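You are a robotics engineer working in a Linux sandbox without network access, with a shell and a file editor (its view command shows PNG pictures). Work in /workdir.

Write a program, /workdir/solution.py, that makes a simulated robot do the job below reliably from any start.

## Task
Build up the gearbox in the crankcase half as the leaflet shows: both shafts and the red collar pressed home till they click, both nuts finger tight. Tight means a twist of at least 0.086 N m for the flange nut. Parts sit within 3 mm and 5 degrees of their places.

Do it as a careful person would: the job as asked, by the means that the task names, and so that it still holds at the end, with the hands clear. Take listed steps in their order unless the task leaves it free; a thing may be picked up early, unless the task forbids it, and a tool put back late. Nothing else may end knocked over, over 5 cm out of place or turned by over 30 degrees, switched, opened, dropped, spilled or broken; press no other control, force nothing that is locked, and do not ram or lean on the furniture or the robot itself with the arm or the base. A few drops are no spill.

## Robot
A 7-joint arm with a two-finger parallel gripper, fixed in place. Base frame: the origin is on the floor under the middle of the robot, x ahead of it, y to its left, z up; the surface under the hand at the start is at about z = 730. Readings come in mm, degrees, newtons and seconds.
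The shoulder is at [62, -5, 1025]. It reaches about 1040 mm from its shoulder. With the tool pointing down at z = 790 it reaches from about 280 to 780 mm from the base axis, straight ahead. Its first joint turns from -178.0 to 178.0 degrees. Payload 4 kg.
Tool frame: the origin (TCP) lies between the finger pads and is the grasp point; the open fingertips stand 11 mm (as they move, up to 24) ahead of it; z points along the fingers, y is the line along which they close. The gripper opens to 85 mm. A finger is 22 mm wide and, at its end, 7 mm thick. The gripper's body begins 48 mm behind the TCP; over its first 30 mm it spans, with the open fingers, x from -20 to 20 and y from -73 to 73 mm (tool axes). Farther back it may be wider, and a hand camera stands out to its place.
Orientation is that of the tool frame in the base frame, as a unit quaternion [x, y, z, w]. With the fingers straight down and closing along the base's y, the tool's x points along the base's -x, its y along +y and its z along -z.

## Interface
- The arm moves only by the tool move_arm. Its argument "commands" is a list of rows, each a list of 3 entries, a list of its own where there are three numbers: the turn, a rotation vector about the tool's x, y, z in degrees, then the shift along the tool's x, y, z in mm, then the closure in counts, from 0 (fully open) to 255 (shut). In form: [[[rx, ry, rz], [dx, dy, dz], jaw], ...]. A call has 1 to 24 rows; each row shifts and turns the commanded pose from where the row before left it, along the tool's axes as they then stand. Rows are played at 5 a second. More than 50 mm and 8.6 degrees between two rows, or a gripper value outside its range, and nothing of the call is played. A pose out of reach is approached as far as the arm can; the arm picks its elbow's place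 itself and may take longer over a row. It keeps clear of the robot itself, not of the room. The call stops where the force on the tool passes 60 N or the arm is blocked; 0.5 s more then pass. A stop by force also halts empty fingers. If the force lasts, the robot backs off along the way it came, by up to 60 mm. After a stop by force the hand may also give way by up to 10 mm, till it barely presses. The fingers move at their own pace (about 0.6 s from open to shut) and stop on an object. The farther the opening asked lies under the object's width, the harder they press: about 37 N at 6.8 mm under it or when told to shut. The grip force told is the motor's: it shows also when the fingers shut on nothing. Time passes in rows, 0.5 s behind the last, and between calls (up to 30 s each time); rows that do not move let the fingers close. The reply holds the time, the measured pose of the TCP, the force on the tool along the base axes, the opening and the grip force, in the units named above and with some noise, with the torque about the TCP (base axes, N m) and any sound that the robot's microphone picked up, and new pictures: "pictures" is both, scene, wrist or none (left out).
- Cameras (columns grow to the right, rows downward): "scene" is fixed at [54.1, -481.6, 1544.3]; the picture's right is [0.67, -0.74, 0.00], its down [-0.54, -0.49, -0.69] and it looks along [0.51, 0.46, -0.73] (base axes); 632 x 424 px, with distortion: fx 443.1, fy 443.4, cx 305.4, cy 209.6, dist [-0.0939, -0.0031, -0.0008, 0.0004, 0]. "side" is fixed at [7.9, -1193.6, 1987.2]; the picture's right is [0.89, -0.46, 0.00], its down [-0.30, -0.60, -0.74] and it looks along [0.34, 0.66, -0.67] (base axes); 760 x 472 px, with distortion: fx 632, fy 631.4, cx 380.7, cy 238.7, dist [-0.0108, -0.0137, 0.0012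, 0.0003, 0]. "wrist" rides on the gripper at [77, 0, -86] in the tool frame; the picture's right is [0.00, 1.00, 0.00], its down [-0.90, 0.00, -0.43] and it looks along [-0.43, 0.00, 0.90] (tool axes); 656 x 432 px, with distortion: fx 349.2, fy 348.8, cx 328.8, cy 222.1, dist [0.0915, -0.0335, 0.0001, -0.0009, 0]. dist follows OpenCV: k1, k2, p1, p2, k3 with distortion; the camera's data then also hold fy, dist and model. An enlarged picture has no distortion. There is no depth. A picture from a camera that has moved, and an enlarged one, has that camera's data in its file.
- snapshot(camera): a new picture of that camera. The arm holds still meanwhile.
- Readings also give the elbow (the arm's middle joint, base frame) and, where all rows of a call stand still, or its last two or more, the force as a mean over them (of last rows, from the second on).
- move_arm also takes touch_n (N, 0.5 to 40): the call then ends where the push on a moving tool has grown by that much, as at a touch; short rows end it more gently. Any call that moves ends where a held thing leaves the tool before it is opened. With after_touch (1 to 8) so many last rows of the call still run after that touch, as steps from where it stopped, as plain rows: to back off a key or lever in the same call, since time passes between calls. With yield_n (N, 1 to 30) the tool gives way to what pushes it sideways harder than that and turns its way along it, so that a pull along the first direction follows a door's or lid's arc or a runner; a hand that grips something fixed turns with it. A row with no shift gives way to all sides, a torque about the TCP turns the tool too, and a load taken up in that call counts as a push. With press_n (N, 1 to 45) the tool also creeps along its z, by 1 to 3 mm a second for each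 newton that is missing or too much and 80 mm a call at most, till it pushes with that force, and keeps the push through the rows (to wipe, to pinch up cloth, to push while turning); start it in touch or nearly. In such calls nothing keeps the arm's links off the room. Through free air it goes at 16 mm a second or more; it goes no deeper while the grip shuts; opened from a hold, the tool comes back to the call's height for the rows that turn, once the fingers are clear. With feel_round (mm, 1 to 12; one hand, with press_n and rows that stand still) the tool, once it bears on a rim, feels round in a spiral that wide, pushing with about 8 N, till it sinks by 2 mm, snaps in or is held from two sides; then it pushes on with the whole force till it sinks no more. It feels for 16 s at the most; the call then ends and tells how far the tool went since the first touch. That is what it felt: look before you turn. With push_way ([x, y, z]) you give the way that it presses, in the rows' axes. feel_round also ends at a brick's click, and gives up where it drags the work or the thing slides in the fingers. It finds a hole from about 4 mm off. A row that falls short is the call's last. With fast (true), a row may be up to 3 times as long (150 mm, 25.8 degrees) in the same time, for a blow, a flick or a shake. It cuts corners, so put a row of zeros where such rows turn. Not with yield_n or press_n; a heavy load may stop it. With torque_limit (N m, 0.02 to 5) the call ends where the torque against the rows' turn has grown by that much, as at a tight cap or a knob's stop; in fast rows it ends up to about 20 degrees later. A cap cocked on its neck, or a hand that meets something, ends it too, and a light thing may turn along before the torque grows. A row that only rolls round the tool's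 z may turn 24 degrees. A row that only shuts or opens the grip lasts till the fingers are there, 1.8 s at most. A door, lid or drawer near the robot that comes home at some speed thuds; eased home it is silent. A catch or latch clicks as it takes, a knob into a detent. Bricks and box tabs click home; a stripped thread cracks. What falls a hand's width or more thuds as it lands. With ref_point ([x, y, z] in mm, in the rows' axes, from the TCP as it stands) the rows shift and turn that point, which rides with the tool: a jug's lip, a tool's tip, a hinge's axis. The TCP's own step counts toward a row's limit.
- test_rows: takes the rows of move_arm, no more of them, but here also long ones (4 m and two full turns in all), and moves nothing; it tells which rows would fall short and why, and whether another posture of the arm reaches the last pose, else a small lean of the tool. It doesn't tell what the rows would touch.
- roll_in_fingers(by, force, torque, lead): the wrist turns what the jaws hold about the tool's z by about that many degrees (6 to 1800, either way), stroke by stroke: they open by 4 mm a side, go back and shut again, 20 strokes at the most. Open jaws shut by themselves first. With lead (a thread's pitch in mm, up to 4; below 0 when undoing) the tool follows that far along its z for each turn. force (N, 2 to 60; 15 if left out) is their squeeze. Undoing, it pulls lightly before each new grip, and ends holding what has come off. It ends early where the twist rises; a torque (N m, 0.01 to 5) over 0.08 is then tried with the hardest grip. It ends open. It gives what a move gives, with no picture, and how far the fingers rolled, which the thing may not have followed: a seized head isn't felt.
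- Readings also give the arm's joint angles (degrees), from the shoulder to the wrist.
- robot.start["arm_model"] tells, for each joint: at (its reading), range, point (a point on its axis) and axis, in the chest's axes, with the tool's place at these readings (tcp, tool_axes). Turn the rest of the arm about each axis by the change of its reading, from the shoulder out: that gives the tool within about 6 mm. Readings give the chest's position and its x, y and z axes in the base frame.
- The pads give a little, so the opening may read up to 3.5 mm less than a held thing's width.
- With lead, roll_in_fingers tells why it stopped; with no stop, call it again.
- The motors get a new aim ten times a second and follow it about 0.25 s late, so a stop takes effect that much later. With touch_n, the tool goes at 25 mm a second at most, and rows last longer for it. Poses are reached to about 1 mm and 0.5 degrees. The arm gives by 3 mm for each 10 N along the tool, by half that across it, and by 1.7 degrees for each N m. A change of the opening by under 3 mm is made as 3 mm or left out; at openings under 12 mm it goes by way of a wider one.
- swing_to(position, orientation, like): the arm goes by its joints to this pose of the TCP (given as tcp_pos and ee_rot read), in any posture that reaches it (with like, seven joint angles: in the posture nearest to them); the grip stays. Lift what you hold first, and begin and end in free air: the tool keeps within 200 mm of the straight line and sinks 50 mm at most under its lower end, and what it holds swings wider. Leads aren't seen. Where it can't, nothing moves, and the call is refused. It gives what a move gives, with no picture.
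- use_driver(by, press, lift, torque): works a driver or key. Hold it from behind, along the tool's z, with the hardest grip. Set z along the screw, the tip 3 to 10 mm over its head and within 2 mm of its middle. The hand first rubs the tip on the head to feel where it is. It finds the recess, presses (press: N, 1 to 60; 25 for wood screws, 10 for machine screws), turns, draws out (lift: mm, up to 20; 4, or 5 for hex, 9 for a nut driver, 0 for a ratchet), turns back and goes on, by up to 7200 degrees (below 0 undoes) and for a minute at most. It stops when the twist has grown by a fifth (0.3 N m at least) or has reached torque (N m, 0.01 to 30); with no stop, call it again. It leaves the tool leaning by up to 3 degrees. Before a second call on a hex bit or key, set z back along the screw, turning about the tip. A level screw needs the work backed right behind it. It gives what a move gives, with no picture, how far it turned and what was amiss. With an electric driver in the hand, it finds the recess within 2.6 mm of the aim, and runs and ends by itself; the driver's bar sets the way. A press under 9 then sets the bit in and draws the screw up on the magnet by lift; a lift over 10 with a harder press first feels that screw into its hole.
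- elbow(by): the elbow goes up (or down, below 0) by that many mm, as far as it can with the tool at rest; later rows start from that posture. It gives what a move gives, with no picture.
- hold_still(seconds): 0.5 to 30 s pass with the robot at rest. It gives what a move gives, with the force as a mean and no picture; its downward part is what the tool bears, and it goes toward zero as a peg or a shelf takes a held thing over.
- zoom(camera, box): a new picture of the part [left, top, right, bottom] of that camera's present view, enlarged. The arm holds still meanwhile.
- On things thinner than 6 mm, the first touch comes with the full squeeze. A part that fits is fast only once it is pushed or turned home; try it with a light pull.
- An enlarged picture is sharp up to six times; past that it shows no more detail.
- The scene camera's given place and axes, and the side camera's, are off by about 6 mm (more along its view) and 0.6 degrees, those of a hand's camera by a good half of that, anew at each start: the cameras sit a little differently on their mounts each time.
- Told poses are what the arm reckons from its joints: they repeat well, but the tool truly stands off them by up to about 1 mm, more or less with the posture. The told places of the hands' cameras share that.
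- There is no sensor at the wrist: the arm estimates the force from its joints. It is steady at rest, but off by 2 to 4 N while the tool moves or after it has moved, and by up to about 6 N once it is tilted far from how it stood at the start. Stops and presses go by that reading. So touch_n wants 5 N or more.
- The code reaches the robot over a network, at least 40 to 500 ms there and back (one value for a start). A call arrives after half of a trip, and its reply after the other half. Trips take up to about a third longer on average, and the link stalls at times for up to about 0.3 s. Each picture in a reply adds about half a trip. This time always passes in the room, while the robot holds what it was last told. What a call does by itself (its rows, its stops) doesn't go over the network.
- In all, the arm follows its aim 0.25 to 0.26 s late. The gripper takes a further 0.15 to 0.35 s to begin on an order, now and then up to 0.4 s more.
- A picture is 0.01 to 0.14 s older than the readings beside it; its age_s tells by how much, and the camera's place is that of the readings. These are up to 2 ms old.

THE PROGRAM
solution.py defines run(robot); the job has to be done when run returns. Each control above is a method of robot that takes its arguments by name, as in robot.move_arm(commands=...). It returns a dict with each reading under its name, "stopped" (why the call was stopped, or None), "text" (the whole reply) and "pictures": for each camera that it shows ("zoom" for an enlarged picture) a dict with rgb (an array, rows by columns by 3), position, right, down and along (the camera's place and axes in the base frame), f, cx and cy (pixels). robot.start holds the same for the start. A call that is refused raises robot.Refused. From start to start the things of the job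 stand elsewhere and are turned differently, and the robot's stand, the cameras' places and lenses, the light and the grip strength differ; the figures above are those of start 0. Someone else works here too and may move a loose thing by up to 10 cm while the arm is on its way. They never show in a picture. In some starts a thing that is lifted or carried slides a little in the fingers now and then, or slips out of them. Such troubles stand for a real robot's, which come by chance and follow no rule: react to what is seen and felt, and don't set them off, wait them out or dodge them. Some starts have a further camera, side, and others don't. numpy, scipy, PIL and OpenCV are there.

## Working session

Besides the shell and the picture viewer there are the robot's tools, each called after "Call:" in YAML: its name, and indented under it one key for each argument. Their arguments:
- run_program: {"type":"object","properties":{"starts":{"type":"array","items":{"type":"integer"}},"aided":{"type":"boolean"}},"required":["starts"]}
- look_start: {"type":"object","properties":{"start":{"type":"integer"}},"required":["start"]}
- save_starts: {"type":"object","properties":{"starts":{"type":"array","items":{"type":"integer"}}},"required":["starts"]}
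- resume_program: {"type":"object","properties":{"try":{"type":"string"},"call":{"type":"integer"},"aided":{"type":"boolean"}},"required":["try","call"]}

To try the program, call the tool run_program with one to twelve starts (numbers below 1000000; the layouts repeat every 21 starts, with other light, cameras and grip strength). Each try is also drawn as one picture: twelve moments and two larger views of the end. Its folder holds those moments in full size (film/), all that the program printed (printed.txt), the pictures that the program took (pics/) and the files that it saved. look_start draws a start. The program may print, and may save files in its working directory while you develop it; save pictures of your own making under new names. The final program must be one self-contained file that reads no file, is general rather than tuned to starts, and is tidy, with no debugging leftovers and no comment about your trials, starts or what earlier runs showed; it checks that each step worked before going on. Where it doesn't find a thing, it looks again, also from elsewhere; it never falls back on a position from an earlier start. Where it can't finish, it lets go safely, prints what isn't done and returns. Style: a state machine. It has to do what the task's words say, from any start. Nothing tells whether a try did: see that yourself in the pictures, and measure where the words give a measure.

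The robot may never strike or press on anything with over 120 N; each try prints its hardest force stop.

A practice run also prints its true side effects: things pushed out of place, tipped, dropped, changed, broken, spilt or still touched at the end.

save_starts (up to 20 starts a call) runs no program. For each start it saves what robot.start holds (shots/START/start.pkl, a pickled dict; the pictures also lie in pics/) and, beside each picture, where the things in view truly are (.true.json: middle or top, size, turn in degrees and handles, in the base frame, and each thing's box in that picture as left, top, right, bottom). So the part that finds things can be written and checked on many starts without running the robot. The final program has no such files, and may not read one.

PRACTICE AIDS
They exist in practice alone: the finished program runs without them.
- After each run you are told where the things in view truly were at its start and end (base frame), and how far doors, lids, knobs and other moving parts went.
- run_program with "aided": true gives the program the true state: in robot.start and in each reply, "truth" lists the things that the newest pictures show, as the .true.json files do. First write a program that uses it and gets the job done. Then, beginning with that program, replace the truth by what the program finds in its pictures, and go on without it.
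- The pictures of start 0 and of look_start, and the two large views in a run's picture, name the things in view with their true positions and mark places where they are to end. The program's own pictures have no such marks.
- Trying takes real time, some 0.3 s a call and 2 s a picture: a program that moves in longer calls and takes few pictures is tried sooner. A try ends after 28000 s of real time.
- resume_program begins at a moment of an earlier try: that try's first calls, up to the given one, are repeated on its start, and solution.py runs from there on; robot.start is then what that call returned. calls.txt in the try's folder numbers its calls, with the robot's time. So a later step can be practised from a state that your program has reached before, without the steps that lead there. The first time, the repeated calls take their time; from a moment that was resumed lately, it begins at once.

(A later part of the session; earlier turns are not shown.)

```bash
cd /workdir && ls && wc -l src/*.py && cat mk.py && cat dev_drop.py && cat sm.py
```

```text
core.py
dev_drop.py
dev_log.py
dev_pack.py
dev_trace.py
dl.py
ed.py
lib0.py
lib1.py
lib2.py
meas.py
meas2.py
meas3.py
mk.py
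mont.py
my
pics
rect.py
replay.py
rl.py
runs
shots
sm.py
solution.py
src
src_v0
start0
t1.py
t10.py
t11.py
t12.py
t13.py
t14.py
t15.py
t16.py
t17.py
t18.py
t19.py
t2.py
t20.py
t21.py
t3.py
t4.py
t5.py
t6.py
t7.py
t8.py
t9.py
tl.py
tomo.py
x_hand.py
x_survey.py
   83 src/a_head.py
  180 src/b_shapes.py
  120 src/c_parts.py
  215 src/d_vision.py
  284 src/e_arm.py
  107 src/f_bench.py
  118 src/g_plan.py
  138 src/h_find.py
  499 src/i_job.py
 1744 total
import glob,sys
def text(): return ''.join(open(f).read() for f in sorted(glob.glob('/workdir/src/[a-y]_*.py')))
if __name__=='__main__':
    t=text(); open('/workdir/core.py','w').write(t)
    if len(sys.argv)>1:
        open('/workdir/solution.py','w').write(t+''.join('\n\n'+open(f).read() for f in sys.argv[1:] if f!='-'))
_carry = Job.carry
def carry_with_drops(self):
    if not hasattr(self, 'dice'):
        self.dice = np.random.default_rng(int(abs(self.robot.start['pictures']['wrist']['f']) * 1000) + DROP_SEED)
    if self.visits[State.CARRY] == 1 and self.dice.random() < DROP_RATE(self.part):
        plan = self.plan_seat(self.in_hand, self.relief())
        if plan is not None:
            off = self.case[:3, :3] @ [self.dice.uniform(-110, 110) - self.step.x, self.dice.uniform(-75, 75), 0]
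            self.arm.travel(shifted(plan[0], off) @ np.linalg.inv(self.in_hand))
            note('DROP', self.part.name)
            self.arm.open(self.part.width + 15)
            self.arm.play([], rest=8)
            raise Slipped
    return _carry(self)
Job.carry = carry_with_drops
DROP_SEED = 1
def DROP_RATE(part): return 0.35
"""dev: summarise a run:  sm.py RUN [from] [to] [-v]"""
import pickle,sys,numpy as np
from scipy.spatial.transform import Rotation
np.set_printoptions(suppress=True,linewidth=200,precision=1)
a=[x for x in sys.argv[1:] if not x.startswith('-')]; V='-v' in sys.argv; F='-f' in sys.argv
d=pickle.load(open(f'runs/{a[0]}/log.pkl','rb')); L=d['log']; lo=int(a[1]) if len(a)>1 else 0; hi=int(a[2]) if len(a)>2 else 10**9
notes={}
for n in d['notes']: notes.setdefault(n[0],[]).append(n[1:])
line=''; part=None; t=0; re_next=False
def fl():
    global line
    if line:
        import re
        st=''.join(w[:2] for w in re.findall(r' ([A-Z_]{4,})@',line))
        if V or '-a' in sys.argv or '[' in line or st not in('FIPICATHCHNE','FIPICATHCHPRCHNE','FIPICATHCHTICHNE','STSUFICA'): print(line)
        else: print(line.split(':')[0][:4]+'..'+' '.join(re.findall(r'level=(\S+)',line)),end='; ')
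    line=''
for i,(name,kw,r) in enumerate(L):
    t=r.get('time_s',t)
    if not lo<=i<=hi: continue
    if V:
        fl()
        if name=='zoom': print(i,'zoom',kw['box'])
        elif 'refused' in r: print(i,name,'REFUSED',r['refused'][:150])
        else:
            o={k:v for k,v in kw.items() if k not in('commands','push_way','orientation','like','position')}
            print(i,name[:4],len(kw.get('commands',[])),o or '','t%.0f'%t,np.array(r['tcp_pos']),'F',np.array(r['force']),'w%.1f'%r['gripper_width'],str(r.get('stopped') or '')[:70],r.get('heard') or '','OOR' if 'out of reach' in r.get('text','') else '')
    elif name!='zoom':
        if 'refused' in r: line+=f' [{i} REFUSED]'
        else:
            if r.get('heard'): line+=f" <{r['heard']}>"
            if r.get('stopped') and 'changed by as much' not in str(r['stopped']) and 'torque asked' not in str(r['stopped']): line+=f" [{i} {str(r['stopped'])[:32]}]"
    for n in notes.get(i,[]):
        if n[0]=='state':
            if n[2]!=part or V or re_next: fl(); part=n[2]; line=f'{part} t{t:.0f}:'
            line+=f' {n[1].upper()}@{i}'; re_next=n[1] in('next','calibrate') and 'SURVEY@1 ' in line or n[1]=='next'
        elif n[0]=='fit':
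            if F or V: line+=f' ({n[1][:14]} {n[2]:.2f} {n[3]:.2f} {n[6] if len(n)>6 else 0:.1f} d{np.linalg.norm(n[4][:3,3]-n[5][:3,3]):.1f})'
        elif n[0]=='level': line+=f' level={n[2]}'
        else: line+=' '+' '.join(f'{x:.2f}' if isinstance(x,float) else str(x) for x in n)
fl()
print()
```

```bash
cd /workdir && cat src/a_head.py src/b_shapes.py src/c_parts.py
```

```text
"""Builds up the gearbox in the crankcase half, as a state machine guided by the hand camera.

Lengths are in mm, angles in degrees, forces in N. A pose is a 4 x 4 matrix. A part's frame has
its origin in the middle of its underside and its z along its bore.
"""
from collections import Counter
from dataclasses import dataclass, field, replace
from enum import Enum, auto
from functools import cached_property, lru_cache
from itertools import chain, product

import cv2
import numpy as np
from scipy import ndimage
from scipy.optimize import least_squares
from scipy.spatial.transform import Rotation

TABLE = 730.0
UP = np.array([0.0, 0.0, 1.0])


# ---------------------------------------------------------------- geometry

def turn(x=0.0, y=0.0, z=0.0):
    """The rotation matrix of a rotation vector."""
    return Rotation.from_rotvec([x, y, z], degrees=True).as_matrix()


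def turn_between(a, b):
    """The shortest rotation that takes direction a to direction b."""
    return Rotation.align_vectors([b], [a])[0].as_matrix()


def pose_of(place=(0, 0, 0), axes=np.eye(3)):
    pose = np.eye(4)
    pose[:3, :3], pose[:3, 3] = axes, place
    return pose


def shifted(pose, by):
    return pose_of(pose[:3, 3] + by, pose[:3, :3])


def raised(poses, rises):
    poses = poses.copy()
    poses[:, 2, 3] += rises
    return poses


def carry(pose, points):
    """Takes points from the frame of a pose, or of each of several, to the outer frame."""
    return points @ np.swapaxes(pose[..., :3, :3], -1, -2) + pose[..., None, :3, 3]


def unit(vectors):
    return vectors / (np.linalg.norm(vectors, axis=-1, keepdims=True) + 1e-12)


def angle_between(a, b):
    return np.degrees(np.arccos(np.clip(unit(a) @ unit(b), -1, 1)))


def heading(vector):
    return np.degrees(np.arctan2(vector[1], vector[0]))


def wrapped(angle, period=360):
    return (angle + period / 2) % period - period / 2


def at_height(points, z):
    return np.column_stack([points, np.full(len(points), z)])


def square_grid(half, step):
    line = np.arange(-(half // step), half // step + 1) * step
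    return np.stack(np.meshgrid(line, line), -1).reshape(-1, 2)


def ramp(value, zero, one):
    """Goes linearly from 0 to 1 as the value goes from the one limit to the other."""
    return np.clip((value - zero) / (one - zero), 0, 1)


# ---------------------------------------------------------------- shapes

@dataclass
class Circle:
    radius: float
    chamfer: float = 0.0
    centre: tuple = (0.0, 0.0)

    def distance(self, xy):
        return np.hypot(xy[..., 0] - self.centre[0], xy[..., 1] - self.centre[1]) - self.radius

    def trace(self, step):
        """Points along the contour and their outward normals."""
        angles = np.linspace(0, 2 * np.pi, max(int(6.3 * self.radius / step), 12), endpoint=False)
        normals = np.column_stack([np.cos(angles), np.sin(angles)])
        return self.centre + self.radius * normals, normals


@dataclass
class Polygon:
    """A convex contour with both mirror symmetries, given by its corners in the first quadrant."""
    quarter: list
    chamfer: float = 0.0
    centre: tuple = (0.0, 0.0)

    def __post_init__(self):
        quarter = np.array(self.quarter, float)
        half = np.vstack([quarter, quarter[::-1] * [-1, 1]])
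        corners = np.vstack([half, -half]) + self.centre
        sides = np.roll(corners, -1, axis=0) - corners
        real = np.linalg.norm(sides, axis=1) > 0
        self.corners, self.sides = corners[real], sides[real]
        self.normals = unit(self.sides[:, ::-1] * [1, -1])

    def distance(self, xy):
        return (xy @ self.normals.T - np.sum(self.corners * self.normals, axis=1)).max(axis=-1)

    def trace(self, step):
        counts = np.maximum(np.linalg.norm(self.sides, axis=1) // step, 2).astype(int)
        points = [corner + np.outer((np.arange(count) + 0.5) / count, side)
                  for corner, side, count in zip(self.corners, self.sides, counts)]
        return np.vstack(points), np.repeat(self.normals, counts, axis=0)


@dataclass
class Solid:
    """An upright prism of one colour, with holes through it."""
    colour: str
    bottom: float
    top: float
    outline: object
    holes: list = field(default_factory=list)

    def moved(self, x, z):
        outline, *holes = (replace(contour, centre=(contour.centre[0] + x, contour.centre[1]))
                           for contour, _ in self.contours())
        return Solid(self.colour, self.bottom + z, self.top + z, outline, holes)

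    def contours(self):
        return [(self.outline, 1)] + [(hole, -1) for hole in self.holes]

    def depth(self, points):
        """How far points lie inside the solid; below zero for those outside."""
        from_end = np.minimum(points[..., 2] - self.bottom, self.top - points[..., 2])
        depth = from_end
        for contour, sign in self.contours():
            from_wall = -sign * contour.distance(points[..., :2])
            depth = np.minimum(depth, np.minimum(from_wall, from_wall + from_end - contour.chamfer))
        return depth

    def edges(self, step):
        """Rows of a point on an edge and the edge's direction there."""
        rows = []
        for contour, sign in self.contours():
            points, normals = contour.trace(step)
            along = at_height(normals[:, ::-1] * [-1, 1], 0)
            cut = contour.chamfer
            for z, inward in ((self.top, -1), (self.bottom, 1)):
                rows.append(np.hstack([at_height(points, z + inward * cut), along]))
                if cut:
                    rows.append(np.hstack([at_height(points - sign * cut * normals, z), along]))
        return np.vstack(rows)

    def surface(self, step):
        """Rows of a point on the solid's ends or outer wall and the normal there."""
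        rim, normals = self.outline.trace(step)
        grid = rim.mean(axis=0) + square_grid(np.ptp(rim, axis=0).max() / 2, step)
        grid = grid[self.depth(at_height(grid, (self.bottom + self.top) / 2)) > 0.5]
        rows = [np.hstack([at_height(grid, z), np.tile(sign * UP, (len(grid), 1))])
                for z, sign in ((self.top, 1), (self.bottom, -1))]
        rows += [np.hstack([at_height(rim, z), at_height(normals, 0)])
                 for z in np.arange(self.bottom + 1, self.top - 0.5, 2 * step)]
        return np.vstack(rows)


class Shape:
    """The model of a thing: solids whose edges and colours show, and teeth that only take up room."""

    def __init__(self, *solids, teeth=(), step=1.0):
        self.solids, self.teeth, self.step = solids, teeth, step
        self.height = max(solid.top for solid in solids)
        self.centre = UP * self.height / 2
        self.body = np.vstack([solid.surface(step)[:, :3] for solid in (*solids, *teeth)])
        self.radius = np.linalg.norm(self.body[:, :2], axis=1).max()

    def joined(self, other, x, z):
        """This shape with another one set in it."""
        return Shape(*self.solids, *(solid.moved(x, z) for solid in other.solids),
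                     teeth=(*self.teeth, *(solid.moved(x, z) for solid in other.teeth)), step=self.step)

    def depth(self, points):
        return np.max([solid.depth(points) for solid in (*self.solids, *self.teeth)], axis=0)

    @cached_property
    def edges(self):
        rows = np.unique(np.vstack([solid.edges(self.step) for solid in self.solids]).round(3), axis=0)
        return rows[self.depth(rows[:, :3]) < 0.05]

    @cached_property
    def surfaces(self):
        rows = {}
        for solid in self.solids:
            rows.setdefault(solid.colour, []).append(solid.surface(self.step))
        return {colour: np.vstack(parts) for colour, parts in rows.items()}

    def flanks(self, eye):
        """The straight outlines that round walls show to an eye, as rows like the edges."""
        rows = [np.empty((0, 6))]
        for solid in self.solids:
            wall = solid.outline
            if isinstance(wall, Circle) and solid.top - solid.bottom > 7:
                towards = eye[:2] - wall.centre
                if np.linalg.norm(towards) > 2 * wall.radius:
                    spread = np.degrees(np.arccos(wall.radius / np.linalg.norm(towards)))
                    levels = np.arange(solid.bottom + 1, solid.top - 1, self.step)
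                    for side in (-spread, spread):
                        xy = wall.centre + wall.radius * turn(z=heading(towards) + side)[:2, 0]
                        rows.append([[*xy, level, *UP] for level in levels])
        return np.vstack(rows)

    def in_sight(self, points, eye):
        """Which points the thing itself does not hide from an eye given in its frame."""
        reach = np.geomspace(0.5, 2 * max(self.height, self.radius), 14)
        probes = points[:, None] + unit(eye - points)[:, None] * reach[:, None]
        return self.depth(probes).max(axis=1) < 0.04

    def surround(self, eye, count):
        """Points that an eye sees 3 mm outside the thing's outline."""
        body = thinned(self.body, 3000)
        depth_axes = turn_between(UP, eye - self.centre)
        seen = (body - eye) @ depth_axes
        flat = seen[:, :2] / -seen[:, 2:]
        points = []
        for direction in Circle(count).trace(6.3)[1]:
            points.append(body[np.argmax(flat @ direction)] + 3 * depth_axes[:, :2] @ direction)
        return np.array(points)


def thinned(rows, most):
    return rows[np.random.default_rng(0).permutation(len(rows))[:most]]


class Aspect:
    """What an eye, given in a shape's frame, sees of the shape."""

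    def __init__(self, shape, eye, most, in_frame=None):
        def visible(rows, most):
            rows = thinned(rows[in_frame(rows[:, :3])] if in_frame else rows, 4 * most)
            return rows[shape.in_sight(rows[:, :3], eye)][:most]

        self.edges = visible(np.vstack([shape.edges, shape.flanks(eye)]), most)
        self.surround = shape.surround(eye, 16)
        self.patches = {}
        for colour, rows in shape.surfaces.items():
            facing = np.sum(unit(eye - rows[:, :3]) * rows[:, 3:], axis=1) > 0.6
            points = visible(rows[facing], max(most // 6, 16))[:, :3]
            if len(points) > 4:
                self.patches[colour] = points



# ---------------------------------------------------------------- the gearbox

BRIGHT, DARK, STUDS = -21, 21, (-83, 83)    # where the shafts and the studs stand along the case
BORES = {"grey": 6.35, "dark": 7.85}        # of what goes on the shaft of that steel


@dataclass(eq=False)
class Part:
    name: str
    shape: Shape
    width: float                # between the pads
    hold: tuple                 # the stretch of its side, from the underside up, that the pads may take
    bore: float = 0.0           # the diameter of the hole in its middle
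    reversible: bool = True     # it fits either way up


def ring(name, colour, bore, radius, height, hold_from=0):
    shape = Shape(Solid(colour, 0, height, Circle(radius, 1), [Circle(bore, 1)]))
    return Part(name, shape, 2 * radius, (hold_from, height), 2 * bore)


def gear(colour, steel, hub, band, root, tip):
    solids = [Solid(steel, 0, 12, Circle(hub, 1), [Circle(BORES[steel], 1)]),
              Solid(colour, 0.9, 11.1, Circle(band), [Circle(hub)])]
    if root > band + 1:
        solids.append(Solid(steel, 1, 11, Circle(root), [Circle(band)]))
    shape = Shape(*solids, teeth=[Solid(steel, 1, 11, Circle(tip), [Circle(root)])], step=1.3)
    name = f"{colour} ringed {'dark' if steel == 'dark' else 'bright'} gear"
    return Part(name, shape, 2 * tip, (1, 11), 2 * BORES[steel])


def shaft(name, steel, radius, shoulder, length):
    shape = Shape(Solid(steel, 0, length, Circle(radius, 1.2)),
                  Solid(steel, 10, 16, Circle(shoulder, 0.5), [Circle(radius)]))
    return Part(name, shape, 2 * radius, (length - 30, length), reversible=False)


def bearing(x, bottom, top, *radii):
    bore, inner, outer, rim = (Circle(radius, 0, (x, 0)) for radius in radii)
    return [Solid("grey", bottom, top, inner, [bore]), Solid("red", bottom, top, outer, [inner]),
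            Solid("grey", bottom, top, rim, [outer])]


def crankcase():
    hollow = Polygon([(101.6, 35.8), (65.8, 60)])
    solids = [Solid("grey", 0, 30.2, Polygon([(107.6, 39.6), (68, 65.9)]), [hollow]), Solid("grey", 0, 8, hollow),
              *bearing(BRIGHT, 8, 25.9, 6.2, 9.3, 13.6, 20.4), *bearing(DARK, 8, 25.9, 7.6, 10.4, 14, 20.4)]
    for corner in Polygon([(101.5, 37), (65.6, 60.8)]).corners:
        solids.append(Solid("grey", 0, 30.2, Circle(6.6, 0, corner)))
    for x in STUDS:
        solids += [Solid("grey", 8, 36, Circle(10.8, 0, (x, 0))), Solid("grey", 36, 114, Circle(4, 1, (x, 0)))]
    return Shape(*solids, step=1.8)


def bridge():
    holes = [Circle(radius, 0, (x, 0)) for radius, x in zip((4.6, 4.6, 13.6, 17.6), (*STUDS, BRIGHT, DARK))]
    shape = Shape(Solid("grey", 0, 10, Polygon([(97, 12.8), (45, 23)]), holes),
                  *bearing(BRIGHT, 0, 10, 6.35, 8.6, 12, 13.6), *bearing(DARK, 0, 10, 7.85, 10.9, 15.3, 17.6), step=1.5)
    return Part("bearing bridge", shape, 46, (0, 10))


def sprocket():
    shape = Shape(Solid("brass", 0, 10, Circle(13.9, 1), [Circle(7.85, 1)]),
                  Solid("brass", 1.5, 8.5, Circle(22.1), [Circle(13.9)]),
                  teeth=[Solid("brass", 1.5, 8.5, Circle(29), [Circle(22.1)])], step=1.3)
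    return Part("front sprocket", shape, 57, (1.5, 8.5), 15.7)


def flange_nut():
    shape = Shape(Solid("bronze", 0, 2.7, Circle(8.5, 0.8), [Circle(4.3)]),
                  Solid("bronze", 2.7, 12, Polygon([(7.5, 0), (3.75, 6.5)]), [Circle(4.3)]), step=0.7)
    return Part("flange nut", shape, 14, (4, 12), 8.6, reversible=False)


CASE = crankcase()
BLOCK = Shape(Solid("wood", 0, 22, Polygon([(60, 25)])), step=1.5)
SOCKETS = [pose_of([x, 0, 12]) for x in (-32, 32)]      # where the shafts stand in the block
DARK_SHAFT, BRIGHT_SHAFT = SHAFTS = shaft("dark shaft", "dark", 7.5, 11.5, 114), shaft("bright shaft", "grey", 6, 10, 88)
GEARS = [(gear("red", "grey", 8.85, 11.3, 11.5, 15.5), gear("red", "dark", 15.85, 20.35, 25.45, 29.5)),
         (gear("yellow", "grey", 11.85, 14.35, 14.5, 18.5), gear("yellow", "dark", 15.85, 20.35, 22.45, 26.5)),
         (gear("green", "grey", 14.35, 17.25, 17.5, 21.5), gear("green", "dark", 15.85, 19.3, 19.5, 23.5)),
         (gear("blue", "grey", 14.35, 18.85, 21.45, 25.5), gear("blue", "dark", 12.8, 15.3, 15.5, 19.5))]
MATES = {dark: bright for bright, dark in GEARS}
SMALL_SPACER = ring("small spacer", "bronze", 6.35, 9.5, 10)
LARGE_SPACER = ring("large spacer", "bronze", 7.85, 13, 10)
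TUBE = ring("distance tube", "grey", 4.5, 10.5, 55, hold_from=28)
SEAL = ring("oil seal", "dark", 7.85, 15, 8)
COLLAR = ring("red collar", "red", 7.85, 12.5, 10)
BRIDGE, SPROCKET, NUT = bridge(), sprocket(), flange_nut()
LOOKALIKES = [(SMALL_SPACER, LARGE_SPACER, NUT), (COLLAR, GEARS[0][0]), *GEARS]


@dataclass(eq=False)
class Step:
    """A part and its place in the case. Heights are those of its underside over the table."""
    part: Part
    x: float
    mouth: float        # where it meets its shaft, stud or bore
    seat: float         # where it ends
    travel: float = 0   # the last of the way, for which it has to be pressed or screwed

    def pose(self, height, spin=0.0):
        return pose_of([self.x, 0, height], turn(z=spin))


def leaflet():
    tops = {BRIGHT: 104, DARK: 130, STUDS[0]: 114, STUDS[1]: 114}

    def onto(x, part, seat, travel=0.0):
        return Step(part, x, tops[x], seat, travel)

    return [Step(DARK_SHAFT, DARK, 25.9, 16, 1.2), Step(BRIGHT_SHAFT, BRIGHT, 25.9, 16, 1.2),
            *(onto(x, part, 32 + 12 * level) for level, pair in enumerate(GEARS) for x, part in zip((BRIGHT, DARK), pair)),
            *(onto(x, TUBE, 36) for x in STUDS), onto(BRIGHT, SMALL_SPACER, 80), onto(DARK, LARGE_SPACER, 80),
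            Step(BRIDGE, 0, tops[DARK], 91),
            onto(DARK, SEAL, 101), *(onto(x, NUT, 101, 7.3) for x in STUDS),
            onto(DARK, SPROCKET, 109),
            onto(DARK, COLLAR, 119, 1.3)]
```

```bash
cd /workdir && cat src/d_vision.py src/e_arm.py
```

```text
# ---------------------------------------------------------------- pictures

# Each colour is a line, with a width, in the plane of log(red / green) and log(blue / green),
# both taken against the table's colour so that the light's cast drops out.
COLOURS = {
    "table": ((0.0, 0.0), (-0.01, 0.0), 0.06),
    "grey": ((0.15, 0.12), (0.21, -0.02), 0.06),
    "dark": ((0.14, 0.16), (0.2, 0.05), 0.09),
    "red": ((0.6, -0.02), (1.15, 0.0), 0.18),
    "yellow": ((0.23, -0.35), (0.3, -0.95), 0.08),
    "bronze": ((0.34, -0.3), (0.55, -1.0), 0.09),
    "brass": ((0.22, -0.16), (0.25, -0.25), 0.06),
    "green": ((-0.12, -0.15), (-0.3, -0.36), 0.08),
    "blue": ((0.02, 0.33), (-0.17, 0.52), 0.1),
    "wood": ((0.33, -0.15), (0.42, -0.27), 0.08),
}
# Log(green) against the table's, from where a colour is ruled out to where it is allowed.
BRIGHTNESS = {"table": (-1.0, -0.7), "grey": (-0.6, -0.3), "dark": (0.25, -0.05)}
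SHINY, GLARE = ("grey", "bronze", "brass"), (0.4, 0.55)


def shades(rgb):
    """Log(red / green), log(blue / green) and log(green) of colours."""
    red, green, blue = np.moveaxis(np.log(rgb.astype(np.float32) + 6), -1, 0)
    return np.stack([red - green, blue - green, green], axis=-1)


def sample(image, u, v):
    return cv2.remap(image, np.atleast_2d(u), np.atleast_2d(v), cv2.INTER_LINEAR)


class View:
    """An undistorted picture with its camera."""

    def __init__(self, rgb, lens, pose, table_shade):
        self.rgb, self.lens, self.pose, self.table_shade = rgb, lens, pose, table_shade
        self.eye = pose[:3, 3]
        self.matrix = lens @ np.linalg.inv(pose)[:3]
        self.hidden = np.zeros(rgb.shape[:2], np.uint8)
        self._maps = {}

    def project(self, points, pose=np.eye(4)):
        """Pixel columns and rows of points given in a pose's frame, or in each of several."""
        matrix = (self.matrix @ pose).astype(np.float32)
        u, v, depth = np.moveaxis(matrix[..., :3] @ points.T.astype(np.float32) + matrix[..., 3:], -2, 0)
        return u / np.maximum(depth, 1), v / np.maximum(depth, 1)

    def shows(self, points, pose=np.eye(4)):
        u, v = self.project(points, pose)
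        inside = (u > 1) & (v > 1) & (u < self.rgb.shape[1] - 2) & (v < self.rgb.shape[0] - 2)
        inside[inside] = self.hidden[v[inside].astype(int), u[inside].astype(int)] == 0
        return inside

    def hide(self, points, pose):
        """Leaves out what a convex thing covers in the picture."""
        hull = cv2.convexHull(np.column_stack(self.project(points, pose)).astype(np.int32))
        cv2.fillConvexPoly(self.hidden, hull, 1)
        cv2.polylines(self.hidden, [hull], True, 1, int(3 * self.pixels_per_mm(pose[:3, 3])) + 2)

    def pixels_per_mm(self, place):
        return self.lens[0, 0] / np.linalg.norm(place - self.eye)

    def match(self, colour):
        """How well each pixel has the colour, from 0 to 1."""
        if colour not in self._maps:
            shade = shades(cv2.GaussianBlur(self.rgb, (0, 0), 0.6)) - self.table_shade
            start, end, width = (np.array(value, np.float32) for value in COLOURS[colour])
            offset, line = shade[..., :2] - start, end - start
            along = np.clip(offset @ line / (line @ line), 0, 1)
            match = ramp(np.linalg.norm(offset - along[..., None] * line, axis=-1), 2 * width, width)
            if colour in BRIGHTNESS:
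                match *= ramp(shade[..., 2], *BRIGHTNESS[colour])
            if colour in SHINY:
                match = np.maximum(match, 0.85 * ramp(shade[..., 2], *GLARE))
            self._maps[colour] = match.astype(np.float32)
        return self._maps[colour]

    def gradients(self, blur):
        """The structure tensor of the colours, evened out so that faint edges count too."""
        blur = 0.7 * 1.25 ** max(round(np.log(blur / 0.7) / np.log(1.25)), 0)
        if blur not in self._maps:
            smooth = cv2.GaussianBlur(np.sqrt(self.rgb.astype(np.float32)), (0, 0), blur)
            gx, gy = (cv2.Sobel(smooth, -1, *order) * (blur / 8) for order in ((1, 0), (0, 1)))
            tensor = np.dstack([np.sum(a * b, axis=2) for a, b in ((gx, gx), (gx, gy), (gy, gy))])
            level = cv2.GaussianBlur(tensor[..., 0] + tensor[..., 2], (0, 0), 4 * blur)
            self._maps[blur] = tensor / (level + 0.01)[..., None]
        return self._maps[blur]

    def aspect(self, shape, pose, most=400):
        eye = np.linalg.solve(pose, [*self.eye, 1])[:3]
        return Aspect(shape, eye, most, lambda points: self.shows(points, pose))

    def edge_score(self, aspect, poses, blur):
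        """The mean strength of the picture's edges along the aspect's, at each pose."""
        if len(aspect.edges) < 20:
            return np.zeros(len(poses))
        u, v = self.project(aspect.edges[:, :3], poses)
        du, dv = np.subtract(self.project(aspect.edges[:, :3] + aspect.edges[:, 3:], poses), (u, v))
        tensor = sample(self.gradients(blur), u, v)
        across = tensor[..., 0] * dv * dv - 2 * tensor[..., 1] * du * dv + tensor[..., 2] * du * du
        return np.sqrt(np.maximum(across, 0) / (du * du + dv * dv + 1e-9)).mean(axis=1)

    def share(self, colour, points, poses):
        return sample(self.match(colour), *self.project(points, poses)).mean(axis=1)

    def colour_score(self, aspect, poses):
        """How well the picture has all the aspect's colours in their places, at each pose."""
        shares = [self.share(colour, points, poses) for colour, points in aspect.patches.items()]
        return np.prod(shares, axis=0) ** (1 / len(shares)) if shares else np.zeros(len(poses))

    def rough_score(self, aspect, poses, on_table):
        """A quick score for many poses: only those with the right colours have their edges tried."""
        score = self.colour_score(aspect, poses)
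        if on_table:
            score *= 0.3 + 0.7 * self.share("table", aspect.surround, poses)
        good = score > 0.15
        if good.any():
            blur = self.pixels_per_mm(self.eye * [1, 1, 0] + TABLE * UP) * (1 if on_table else 1.3)
            score[good] *= 0.5 * on_table + self.edge_score(aspect, poses[good], blur)
        return score * good


@dataclass
class Match:
    """A pose of a shape, and how well the pictures' edges, its colours and free table round it bear it out."""
    pose: np.ndarray
    edges: float
    colours: float
    free: float

    @property
    def score(self):
        return self.edges + self.colours + self.free


def varied(pose, centre, changes):
    """The pose shifted along its own axes, and turned about a point of the thing, by each row of changes."""
    steps = np.tile(np.eye(4), (len(changes), 1, 1))
    steps[:, :3, :3] = Rotation.from_rotvec(changes[:, 3:], degrees=True).as_matrix()
    steps[:, :3, 3] = centre + changes[:, :3] - steps[:, :3, :3] @ centre
    return pose @ steps


def maximise(score, spread, rounds=14, count=120):
    """A cross-entropy search that prefers small changes. Gives the best change found."""
    random = np.random.default_rng(0)
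    free = np.flatnonzero(spread)
    best, root = np.zeros(len(free)), np.diag(spread[free])
    changes = np.zeros((count, len(spread)))
    for _ in range(rounds):
        tries = best + random.standard_normal((count, len(free))) @ root.T
        tries[0] = best
        changes[:, free] = tries
        elite = tries[np.argsort(0.012 * np.sum((tries / spread[free]) ** 2, axis=1) - score(changes))[:count // 8]]
        steps = elite - best
        root = np.linalg.cholesky(0.8 * steps.T @ steps / len(steps) + 0.2 * root @ root.T)
        best = elite.mean(axis=0)
    changes[0, free] = best
    return changes[0]


def fit(shape, pose, views, spread, blurs=(0.5, 0.15), pivot=None):
    """Refines a pose, from coarse to fine.

    The spread tells how far it may be off along and about its own x, y and z.
    """
    spread, pivot = np.array(spread, float), shape.centre if pivot is None else pivot
    for blur in blurs:
        seen = [(view, view.aspect(shape, pose), blur * view.pixels_per_mm(pose[:3, 3])) for view in views]

        def scores(changes):
            poses = varied(pose, pivot, changes)
            return np.mean([(view.edge_score(aspect, poses, pixels), view.colour_score(aspect, poses))
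                            for view, aspect, pixels in seen], axis=0)

        change = maximise(lambda changes: [1, 0.5] @ scores(changes), spread)[None]
        edges, colours = scores(change)[:, 0]
        pose, spread = varied(pose, pivot, change)[0], spread / 3
    free = np.mean([view.share("table", aspect.surround, pose[None]) for view, aspect, _ in seen])
    return Match(pose, edges, colours, free)


def laid(shape, rests, places):
    """For each way of lying, the poses that have the shape's middle over the places."""
    for rest in rests:
        poses = np.tile(rest, (len(places), 1, 1))
        poses[:, :3, 3] += places - carry(rest, shape.centre) * [1, 1, 0]
        yield poses


def search(shape, batches, views, count, on_table=True):
    """Tries batches of poses that differ only in place. Gives the best few that lie apart."""
    found, aspects = [], {}
    for poses in filter(len, batches):
        up = tuple(poses[0, 2, :3].round(3))
        if up not in aspects:
            aspects[up] = Aspect(shape, shape.centre + 400 * np.array(up), 48)
        totals, weights = np.zeros((2, len(poses)))
        for view in views:
            weight = ramp(view.shows(aspects[up].surround[::2], poses).mean(axis=1), 0.6, 1) ** 2
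            shown = np.flatnonzero(weight)
            for first in range(0, len(shown), 10000):
                chunk = shown[first:first + 10000]
                totals[chunk] += weight[chunk] * view.rough_score(aspects[up], poses[chunk], on_table)
            weights += weight
        totals /= np.maximum(weights, 0.7)
        found += [(totals[index], poses[index].copy()) for index in np.argsort(-totals)[:50 * count] if totals[index]]
    best, apart = [], np.clip(shape.radius, 10, 25)
    for _, pose in sorted(found, key=lambda entry: -entry[0]):
        if all(np.linalg.norm(carry(pose, shape.centre) - carry(other, shape.centre)) > apart for other in best):
            best.append(pose)
            if len(best) == count:
                break
    return best

# ---------------------------------------------------------------- the arm

SHOULDER = np.array([60.0, 0.0, 1025.0])
UPPER_ARM, FOREARM, WRIST_TO_TCP = 420.8, 314.3, 309.5
FOLDED, REACH = 280.0, 723.0    # from the shoulder to the wrist, a little short of the elbow's ends
SAFE_HEIGHT = TABLE + 145       # above all that stands in the work area
PALM = 48.0                     # behind the TCP
PAD = 11.0                      # half a finger's width
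WIDE_OPEN = 85.0
OVERVIEW = (125, 0, 530, 270)   # the middle of what open fingers leave free of the hand camera's picture
HALVES = (0, 0, 405, 270), (251, 0, 656, 270)
SIGHT_ANGLE = 11.5              # between the tool's z and the middle of the overview


class Slipped(Exception):
    """The held part has left the fingers."""


class Blocked(Exception):
    """The arm did not get where it was sent."""


def fingertip(width):
    """How far the fingertips stand ahead of the TCP at an opening."""
    return float(np.interp(width, [18.5, 35, 60, 85], [24.2, 22.8, 18.9, 10.8]))


def hand_axes(bearing, pitch=0.0):
    """Fingers down, the camera's side towards the bearing, the fingers swung to that side by the pitch."""
    return turn(z=bearing) @ turn(y=-pitch) @ np.diag([1.0, -1.0, -1.0])


def loft(near, far, step):
    """Points on the near end and the sides of a block between two rectangles (x, x, y, y, z)."""
    near, far = np.array(near, float), np.array(far, float)
    sizes = near[1] - near[0], near[3] - near[2], near[4] - far[4]
    a, b, c = np.meshgrid(*(np.linspace(0, 1, int(size // step) + 2) for size in sizes))
    outer = (a % 1 == 0) | (b % 1 == 0) | (c == 0)
    x0, x1, y0, y1, z = (near + c[outer, None] * (far - near)).T
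    return np.column_stack([x0 + a[outer] * (x1 - x0), y0 + b[outer] * (y1 - y0), z])


def finger_points(width):
    """Points on the finger on the tool's +y side and on its links."""
    tip, half = fingertip(width), width / 2
    return np.vstack([loft((-PAD, PAD, half, half + 7.5, tip), (-PAD, PAD, half, half + 7.5, tip - 7), 8),
                      loft((-PAD, PAD, half, half + 14, tip - 7), (-PAD, PAD, half, half + 14, tip - 38), 9),
                      loft((-14, 14, half, half + 30, tip - 42), (-20, 20, 10, 72, -80), 11)])


@lru_cache
def hand_points(width):
    """Points on the fingers, the gripper's body, the wrist and the camera, in the tool frame."""
    finger = finger_points(width)
    return np.vstack([finger, finger * [1, -1, 1],
                      loft((-20, 20, -20, 20, -PALM), (-20, 20, -42, 42, -84), 9),
                      loft((-56, 40, -20, 20, -83), (-56, 40, -40, 40, -125), 14),
                      loft((-42, 80, -42, 42, -131), (-44, 60, -44, 44, -200), 20),
                      loft((64, 99, -16, 16, -81), (40, 99, -16, 16, -115), 12)])


def azimuth(place):
    return heading(place - SHOULDER)


def strain(poses):
    """How near the arm comes to the end of its reach or of a wrist joint at each pose; over 1 is beyond."""
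    arm = poses[:, :3, 3] - WRIST_TO_TCP * poses[:, :3, 2] - SHOULDER
    span = np.linalg.norm(arm, axis=1)
    at_wrist = np.arccos(np.clip((FOREARM ** 2 + span ** 2 - UPPER_ARM ** 2) / (2 * FOREARM * span), -1, 1))
    dip = at_wrist - np.arcsin(arm[:, 2] / span)
    forearm = Rotation.from_euler("ZY", np.column_stack([np.arctan2(arm[:, 1], arm[:, 0]), dip + np.pi / 2]))
    hand = forearm.inv() * Rotation.from_matrix(poses[:, :3, :3] @ turn(z=180))
    twist, bend, roll = hand.as_euler("ZYZ", degrees=True).T
    return np.max([1 + (span - REACH) / 100, 1 + (FOLDED - span) / 100,
                   abs(twist) / 100, abs(bend - 66) / 46, abs(roll) / 150], axis=0)


def within_reach(pose):
    """The pose, leaned outward about the TCP as far as the arm needs to reach it."""
    place = pose[:3, 3]
    across = turn(z=azimuth(place))[:, 1]
    for lean in range(60):
        axes = turn(*(-lean * across)) @ pose[:3, :3]
        if np.linalg.norm(place - WRIST_TO_TCP * axes[:, 2] - SHOULDER) <= REACH + 2:
            break
    return pose_of(place, axes)


def round_the_base(pose):
    """A pose as azimuth, distance, height, bearing and lean, in which a swing round the base is smooth."""
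    place = pose[:3, 3]
    axes = turn(z=-azimuth(place)) @ pose[:3, :3]
    lean = turn_between(-UP, axes[:, 2])
    return np.array([azimuth(place), np.linalg.norm((place - SHOULDER)[:2]), place[2],
                     heading(lean.T @ axes[:, 0]), *Rotation.from_matrix(lean).as_rotvec(degrees=True)[:2]])


def from_round_the_base(values):
    angle, distance, z, bearing, *lean = values
    place = SHOULDER * [1, 1, 0] + turn(z=angle) @ [distance, 0, z]
    return pose_of(place, turn(z=angle) @ turn(*lean) @ hand_axes(bearing))


def step_between(start, end):
    """The turn, about the start's axes, and the shift, along the base's, from one pose to another."""
    return Rotation.from_matrix(start[:3, :3].T @ end[:3, :3]).as_rotvec(degrees=True), end[:3, 3] - start[:3, 3]


def told_camera(picture):
    axes = np.column_stack([picture["right"], picture["down"], picture["along"]])
    return pose_of(picture["position"], Rotation.from_matrix(axes).as_matrix())


class Arm:
    """Moves the hand and takes its pictures."""

    def __init__(self, robot):
        self.robot = robot
        self.jaw = 0
        self.load = None                # points on the held part, in the tool frame
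        self.held_width = 0.0
        self.clicked = False
        self.table_shade = None
        self.read(robot.start)
        self.wide = robot.start["pictures"]["wrist"]
        self.mount = np.linalg.inv(self.pose) @ told_camera(self.wide)
        self.mount_error = np.eye(4)    # from the told camera to the true one
        self.frame_shift = np.zeros(3)  # from the camera's told places to the frame of the TCP's readings

    def read(self, reply):
        self.pose = pose_of(reply["tcp_pos"], Rotation.from_quat(reply["ee_rot"]).as_matrix())
        self.width = reply["gripper_width"]
        self.clicked |= "snap" in str(reply.get("heard"))
        if self.load is not None and (self.width < self.held_width - 5 or "left the tool" in str(reply["stopped"])):
            self.load = None
            raise Slipped
        return reply

    def play(self, poses, rest=0, **options):
        """Moves through the poses, then stands for some rows. Tells why it was stopped, if it was."""
        rows, at = [], self.pose
        for pose in poses:
            turned, shift = step_between(at, pose)
            count = int(max(np.linalg.norm(shift) / 49, np.linalg.norm(turned) / 8.5)) + 1
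            for index in range(count):
                axes = at[:3, :3] @ turn(*(turned * index / count))
                rows.append([(turned / count).tolist(), (axes.T @ shift / count).tolist(), self.jaw])
            at = pose
        rows += [[[0, 0, 0], [0, 0, 0], self.jaw]] * rest
        for first in range(0, len(rows), 24):
            reply = self.read(self.robot.move_arm(commands=rows[first:first + 24], **options))
            if reply["stopped"] or "out of reach" in reply["text"]:
                return reply["stopped"] or "out of reach"
        return None

    def line(self, goal, step, **options):
        """Moves straight to a pose in rows of a given length."""
        turned, shift = step_between(self.pose, goal)
        count = int(np.linalg.norm(shift) / step) + 1
        return self.play([within_reach(pose_of(self.pose[:3, 3] + shift * part, self.pose[:3, :3] @ turn(*(turned * part))))
                          for part in np.arange(1, count + 1) / count], **options)

    def off(self, goal):
        """How far the hand is from a pose, a degree counting as two millimetres."""
        turned, shift = step_between(self.pose, goal)
        return max(np.linalg.norm(shift), 2 * np.linalg.norm(turned))

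    def settle(self, goal, tolerance):
        """Corrects the hand's pose in free air."""
        for _ in range(4):
            if self.off(goal) < tolerance:
                break
            self.play([goal], rest=1)

    def approach(self, goal, gap, tolerance):
        """Comes down, ready to stop at a touch, and settles a gap above a pose."""
        near = within_reach(shifted(goal, UP * gap))
        for _ in range(2):
            self.line(near, 10, touch_n=9)
            if self.off(near) < 4:
                return self.settle(near, tolerance)
        raise Blocked

    def push(self, force, rows=4, **options):
        """Pushes straight down."""
        return self.play([], rest=rows, press_n=force, push_way=(-UP @ self.pose[:3, :3]).tolist(), **options)

    def above(self, pose):
        """The pose raised till the hand and its load clear everything."""
        points = hand_points(round(self.width))
        if self.load is not None:
            points = np.vstack([points, self.load])
        return shifted(pose, UP * max(SAFE_HEIGHT - carry(pose, points)[:, 2].min(), 0))

    def rise(self):
        top = self.above(self.pose)
        for _ in range(4):
            height = top[2, 3] - self.pose[2, 3]
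            if height < 4:
                return
            lifts = [lift for lift in (3, 8, 16, 30, 55, 90, 125) if lift < height] + [height]
            self.play([within_reach(shifted(top, UP * (lift - height))) for lift in lifts])
        raise Blocked

    def unwind(self):
        """Swings the arm into its plain posture: elbow up, wrist in the middle of its range."""
        self.rise()
        angle = np.clip(azimuth(self.pose[:3, 3]), -20, 20)
        goal = from_round_the_base([angle, 400, 1040, 0, 0, 0])
        self.read(self.robot.swing_to(position=goal[:3, 3].tolist(), like=[angle, 15, 0, 92, 0, 73, 0],
                                      orientation=Rotation.from_matrix(goal[:3, :3]).as_quat().tolist()))

    def travel(self, goal):
        """Goes up, then round the base to a pose, or to the safe height over it."""
        self.rise()
        goal = within_reach(self.above(goal))
        for _ in range(2):
            start, end = round_the_base(self.pose), round_the_base(goal)
            change = end - start
            way = np.linalg.norm([np.radians(change[0]) * max(start[1], end[1]), *change[1:3]])
            count = int(max(way / 40, np.linalg.norm([change[0] + change[3], *change[4:]]) / 8)) + 1
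            self.play([within_reach(self.above(from_round_the_base(start + change * part)))
                       for part in np.arange(1, count + 1) / count], rest=2)
            if self.off(goal) < 5:
                return
        raise Blocked

    def open(self, width):
        self.load = None
        jaw = int(round(np.interp(width, [0, 17.9, 34.7, 52.1, 68.9, WIDE_OPEN], [255, 200, 150, 100, 50, 0])))
        if jaw != self.jaw:
            self.jaw = jaw
            self.play([], rest=1)

    def shut(self):
        self.open(0)

    def picture(self, box):
        return self.robot.zoom(camera="wrist", box=[int(round(edge)) for edge in box])["pictures"]["zoom"]

    def close_up(self, place, radius):
        """An enlarged picture of a ball round a place."""
        x, y, z, _ = np.linalg.solve(self.pose @ self.mount @ self.mount_error, [*place, 1])
        rows, columns = self.wide["rgb"].shape[:2]
        half = np.clip(self.wide["f"] * radius * np.linalg.norm([x, y, z]) / z ** 2, 36, rows / 2)
        u = np.clip(self.wide["cx"] + self.wide["f"] * x / z, 1.5 * half, columns - 1.5 * half)
        v = np.clip(self.wide["cy"] + self.wide["f"] * y / z, half, rows - half)
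        return self.picture([u - 1.5 * half, v - half, u + 1.5 * half, v + half])

    def view(self, picture):
        lens = np.array([[picture["f"], 0, picture["cx"]], [0, picture["f"], picture["cy"]], [0, 0, 1]])
        pose = shifted(told_camera(picture), self.frame_shift) @ self.mount_error
        return View(picture["rgb"], lens, pose, self.table_shade)

    def past_the_fingers(self, picture):
        """A view of a picture just taken, without what the fingers and their load cover."""
        view = self.view(picture)
        for side in (1, -1):
            finger = finger_points(self.width) * [1, side, 1]
            view.hide(finger[finger[:, 2] > -PALM], self.pose)
        if self.load is not None:
            view.hide(self.load, self.pose)
        return view

    def look(self, place, distance, bearing=0.0, pitch=0.0):
        """Brings the camera to a distance from a place. The bearing counts from the place's azimuth."""
        poses = []
        for lean in sorted(range(-30, 60, 2), key=abs):
            axes = turn(z=azimuth(place)) @ turn(y=-lean) @ hand_axes(bearing, pitch)
            sight = axes @ turn(y=-SIGHT_ANGLE)[:, 2]
            poses.append(self.above(pose_of(place - distance * sight - axes @ self.mount[:3, 3], axes)))
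        self.travel(poses[np.argmin(np.maximum(strain(np.array(poses)), 1))])

    def align_frames(self, poses, pictures):
        """Finds the steady offset between the readings of the TCP and of the camera from pictures taken at rest."""
        poses, told = np.array(poses), np.array([picture["position"] for picture in pictures])

        def misfit(x):
            return [*(carry(poses, x[None, :3])[:, 0] - told - [*x[3:], 0]).ravel(), *(0.01 * x[3:])]

        x = least_squares(misfit, [*self.mount[:3, 3], 0, 0]).x
        self.mount[:3, 3], self.frame_shift = x[:3], np.array([*x[3:], 0])
```

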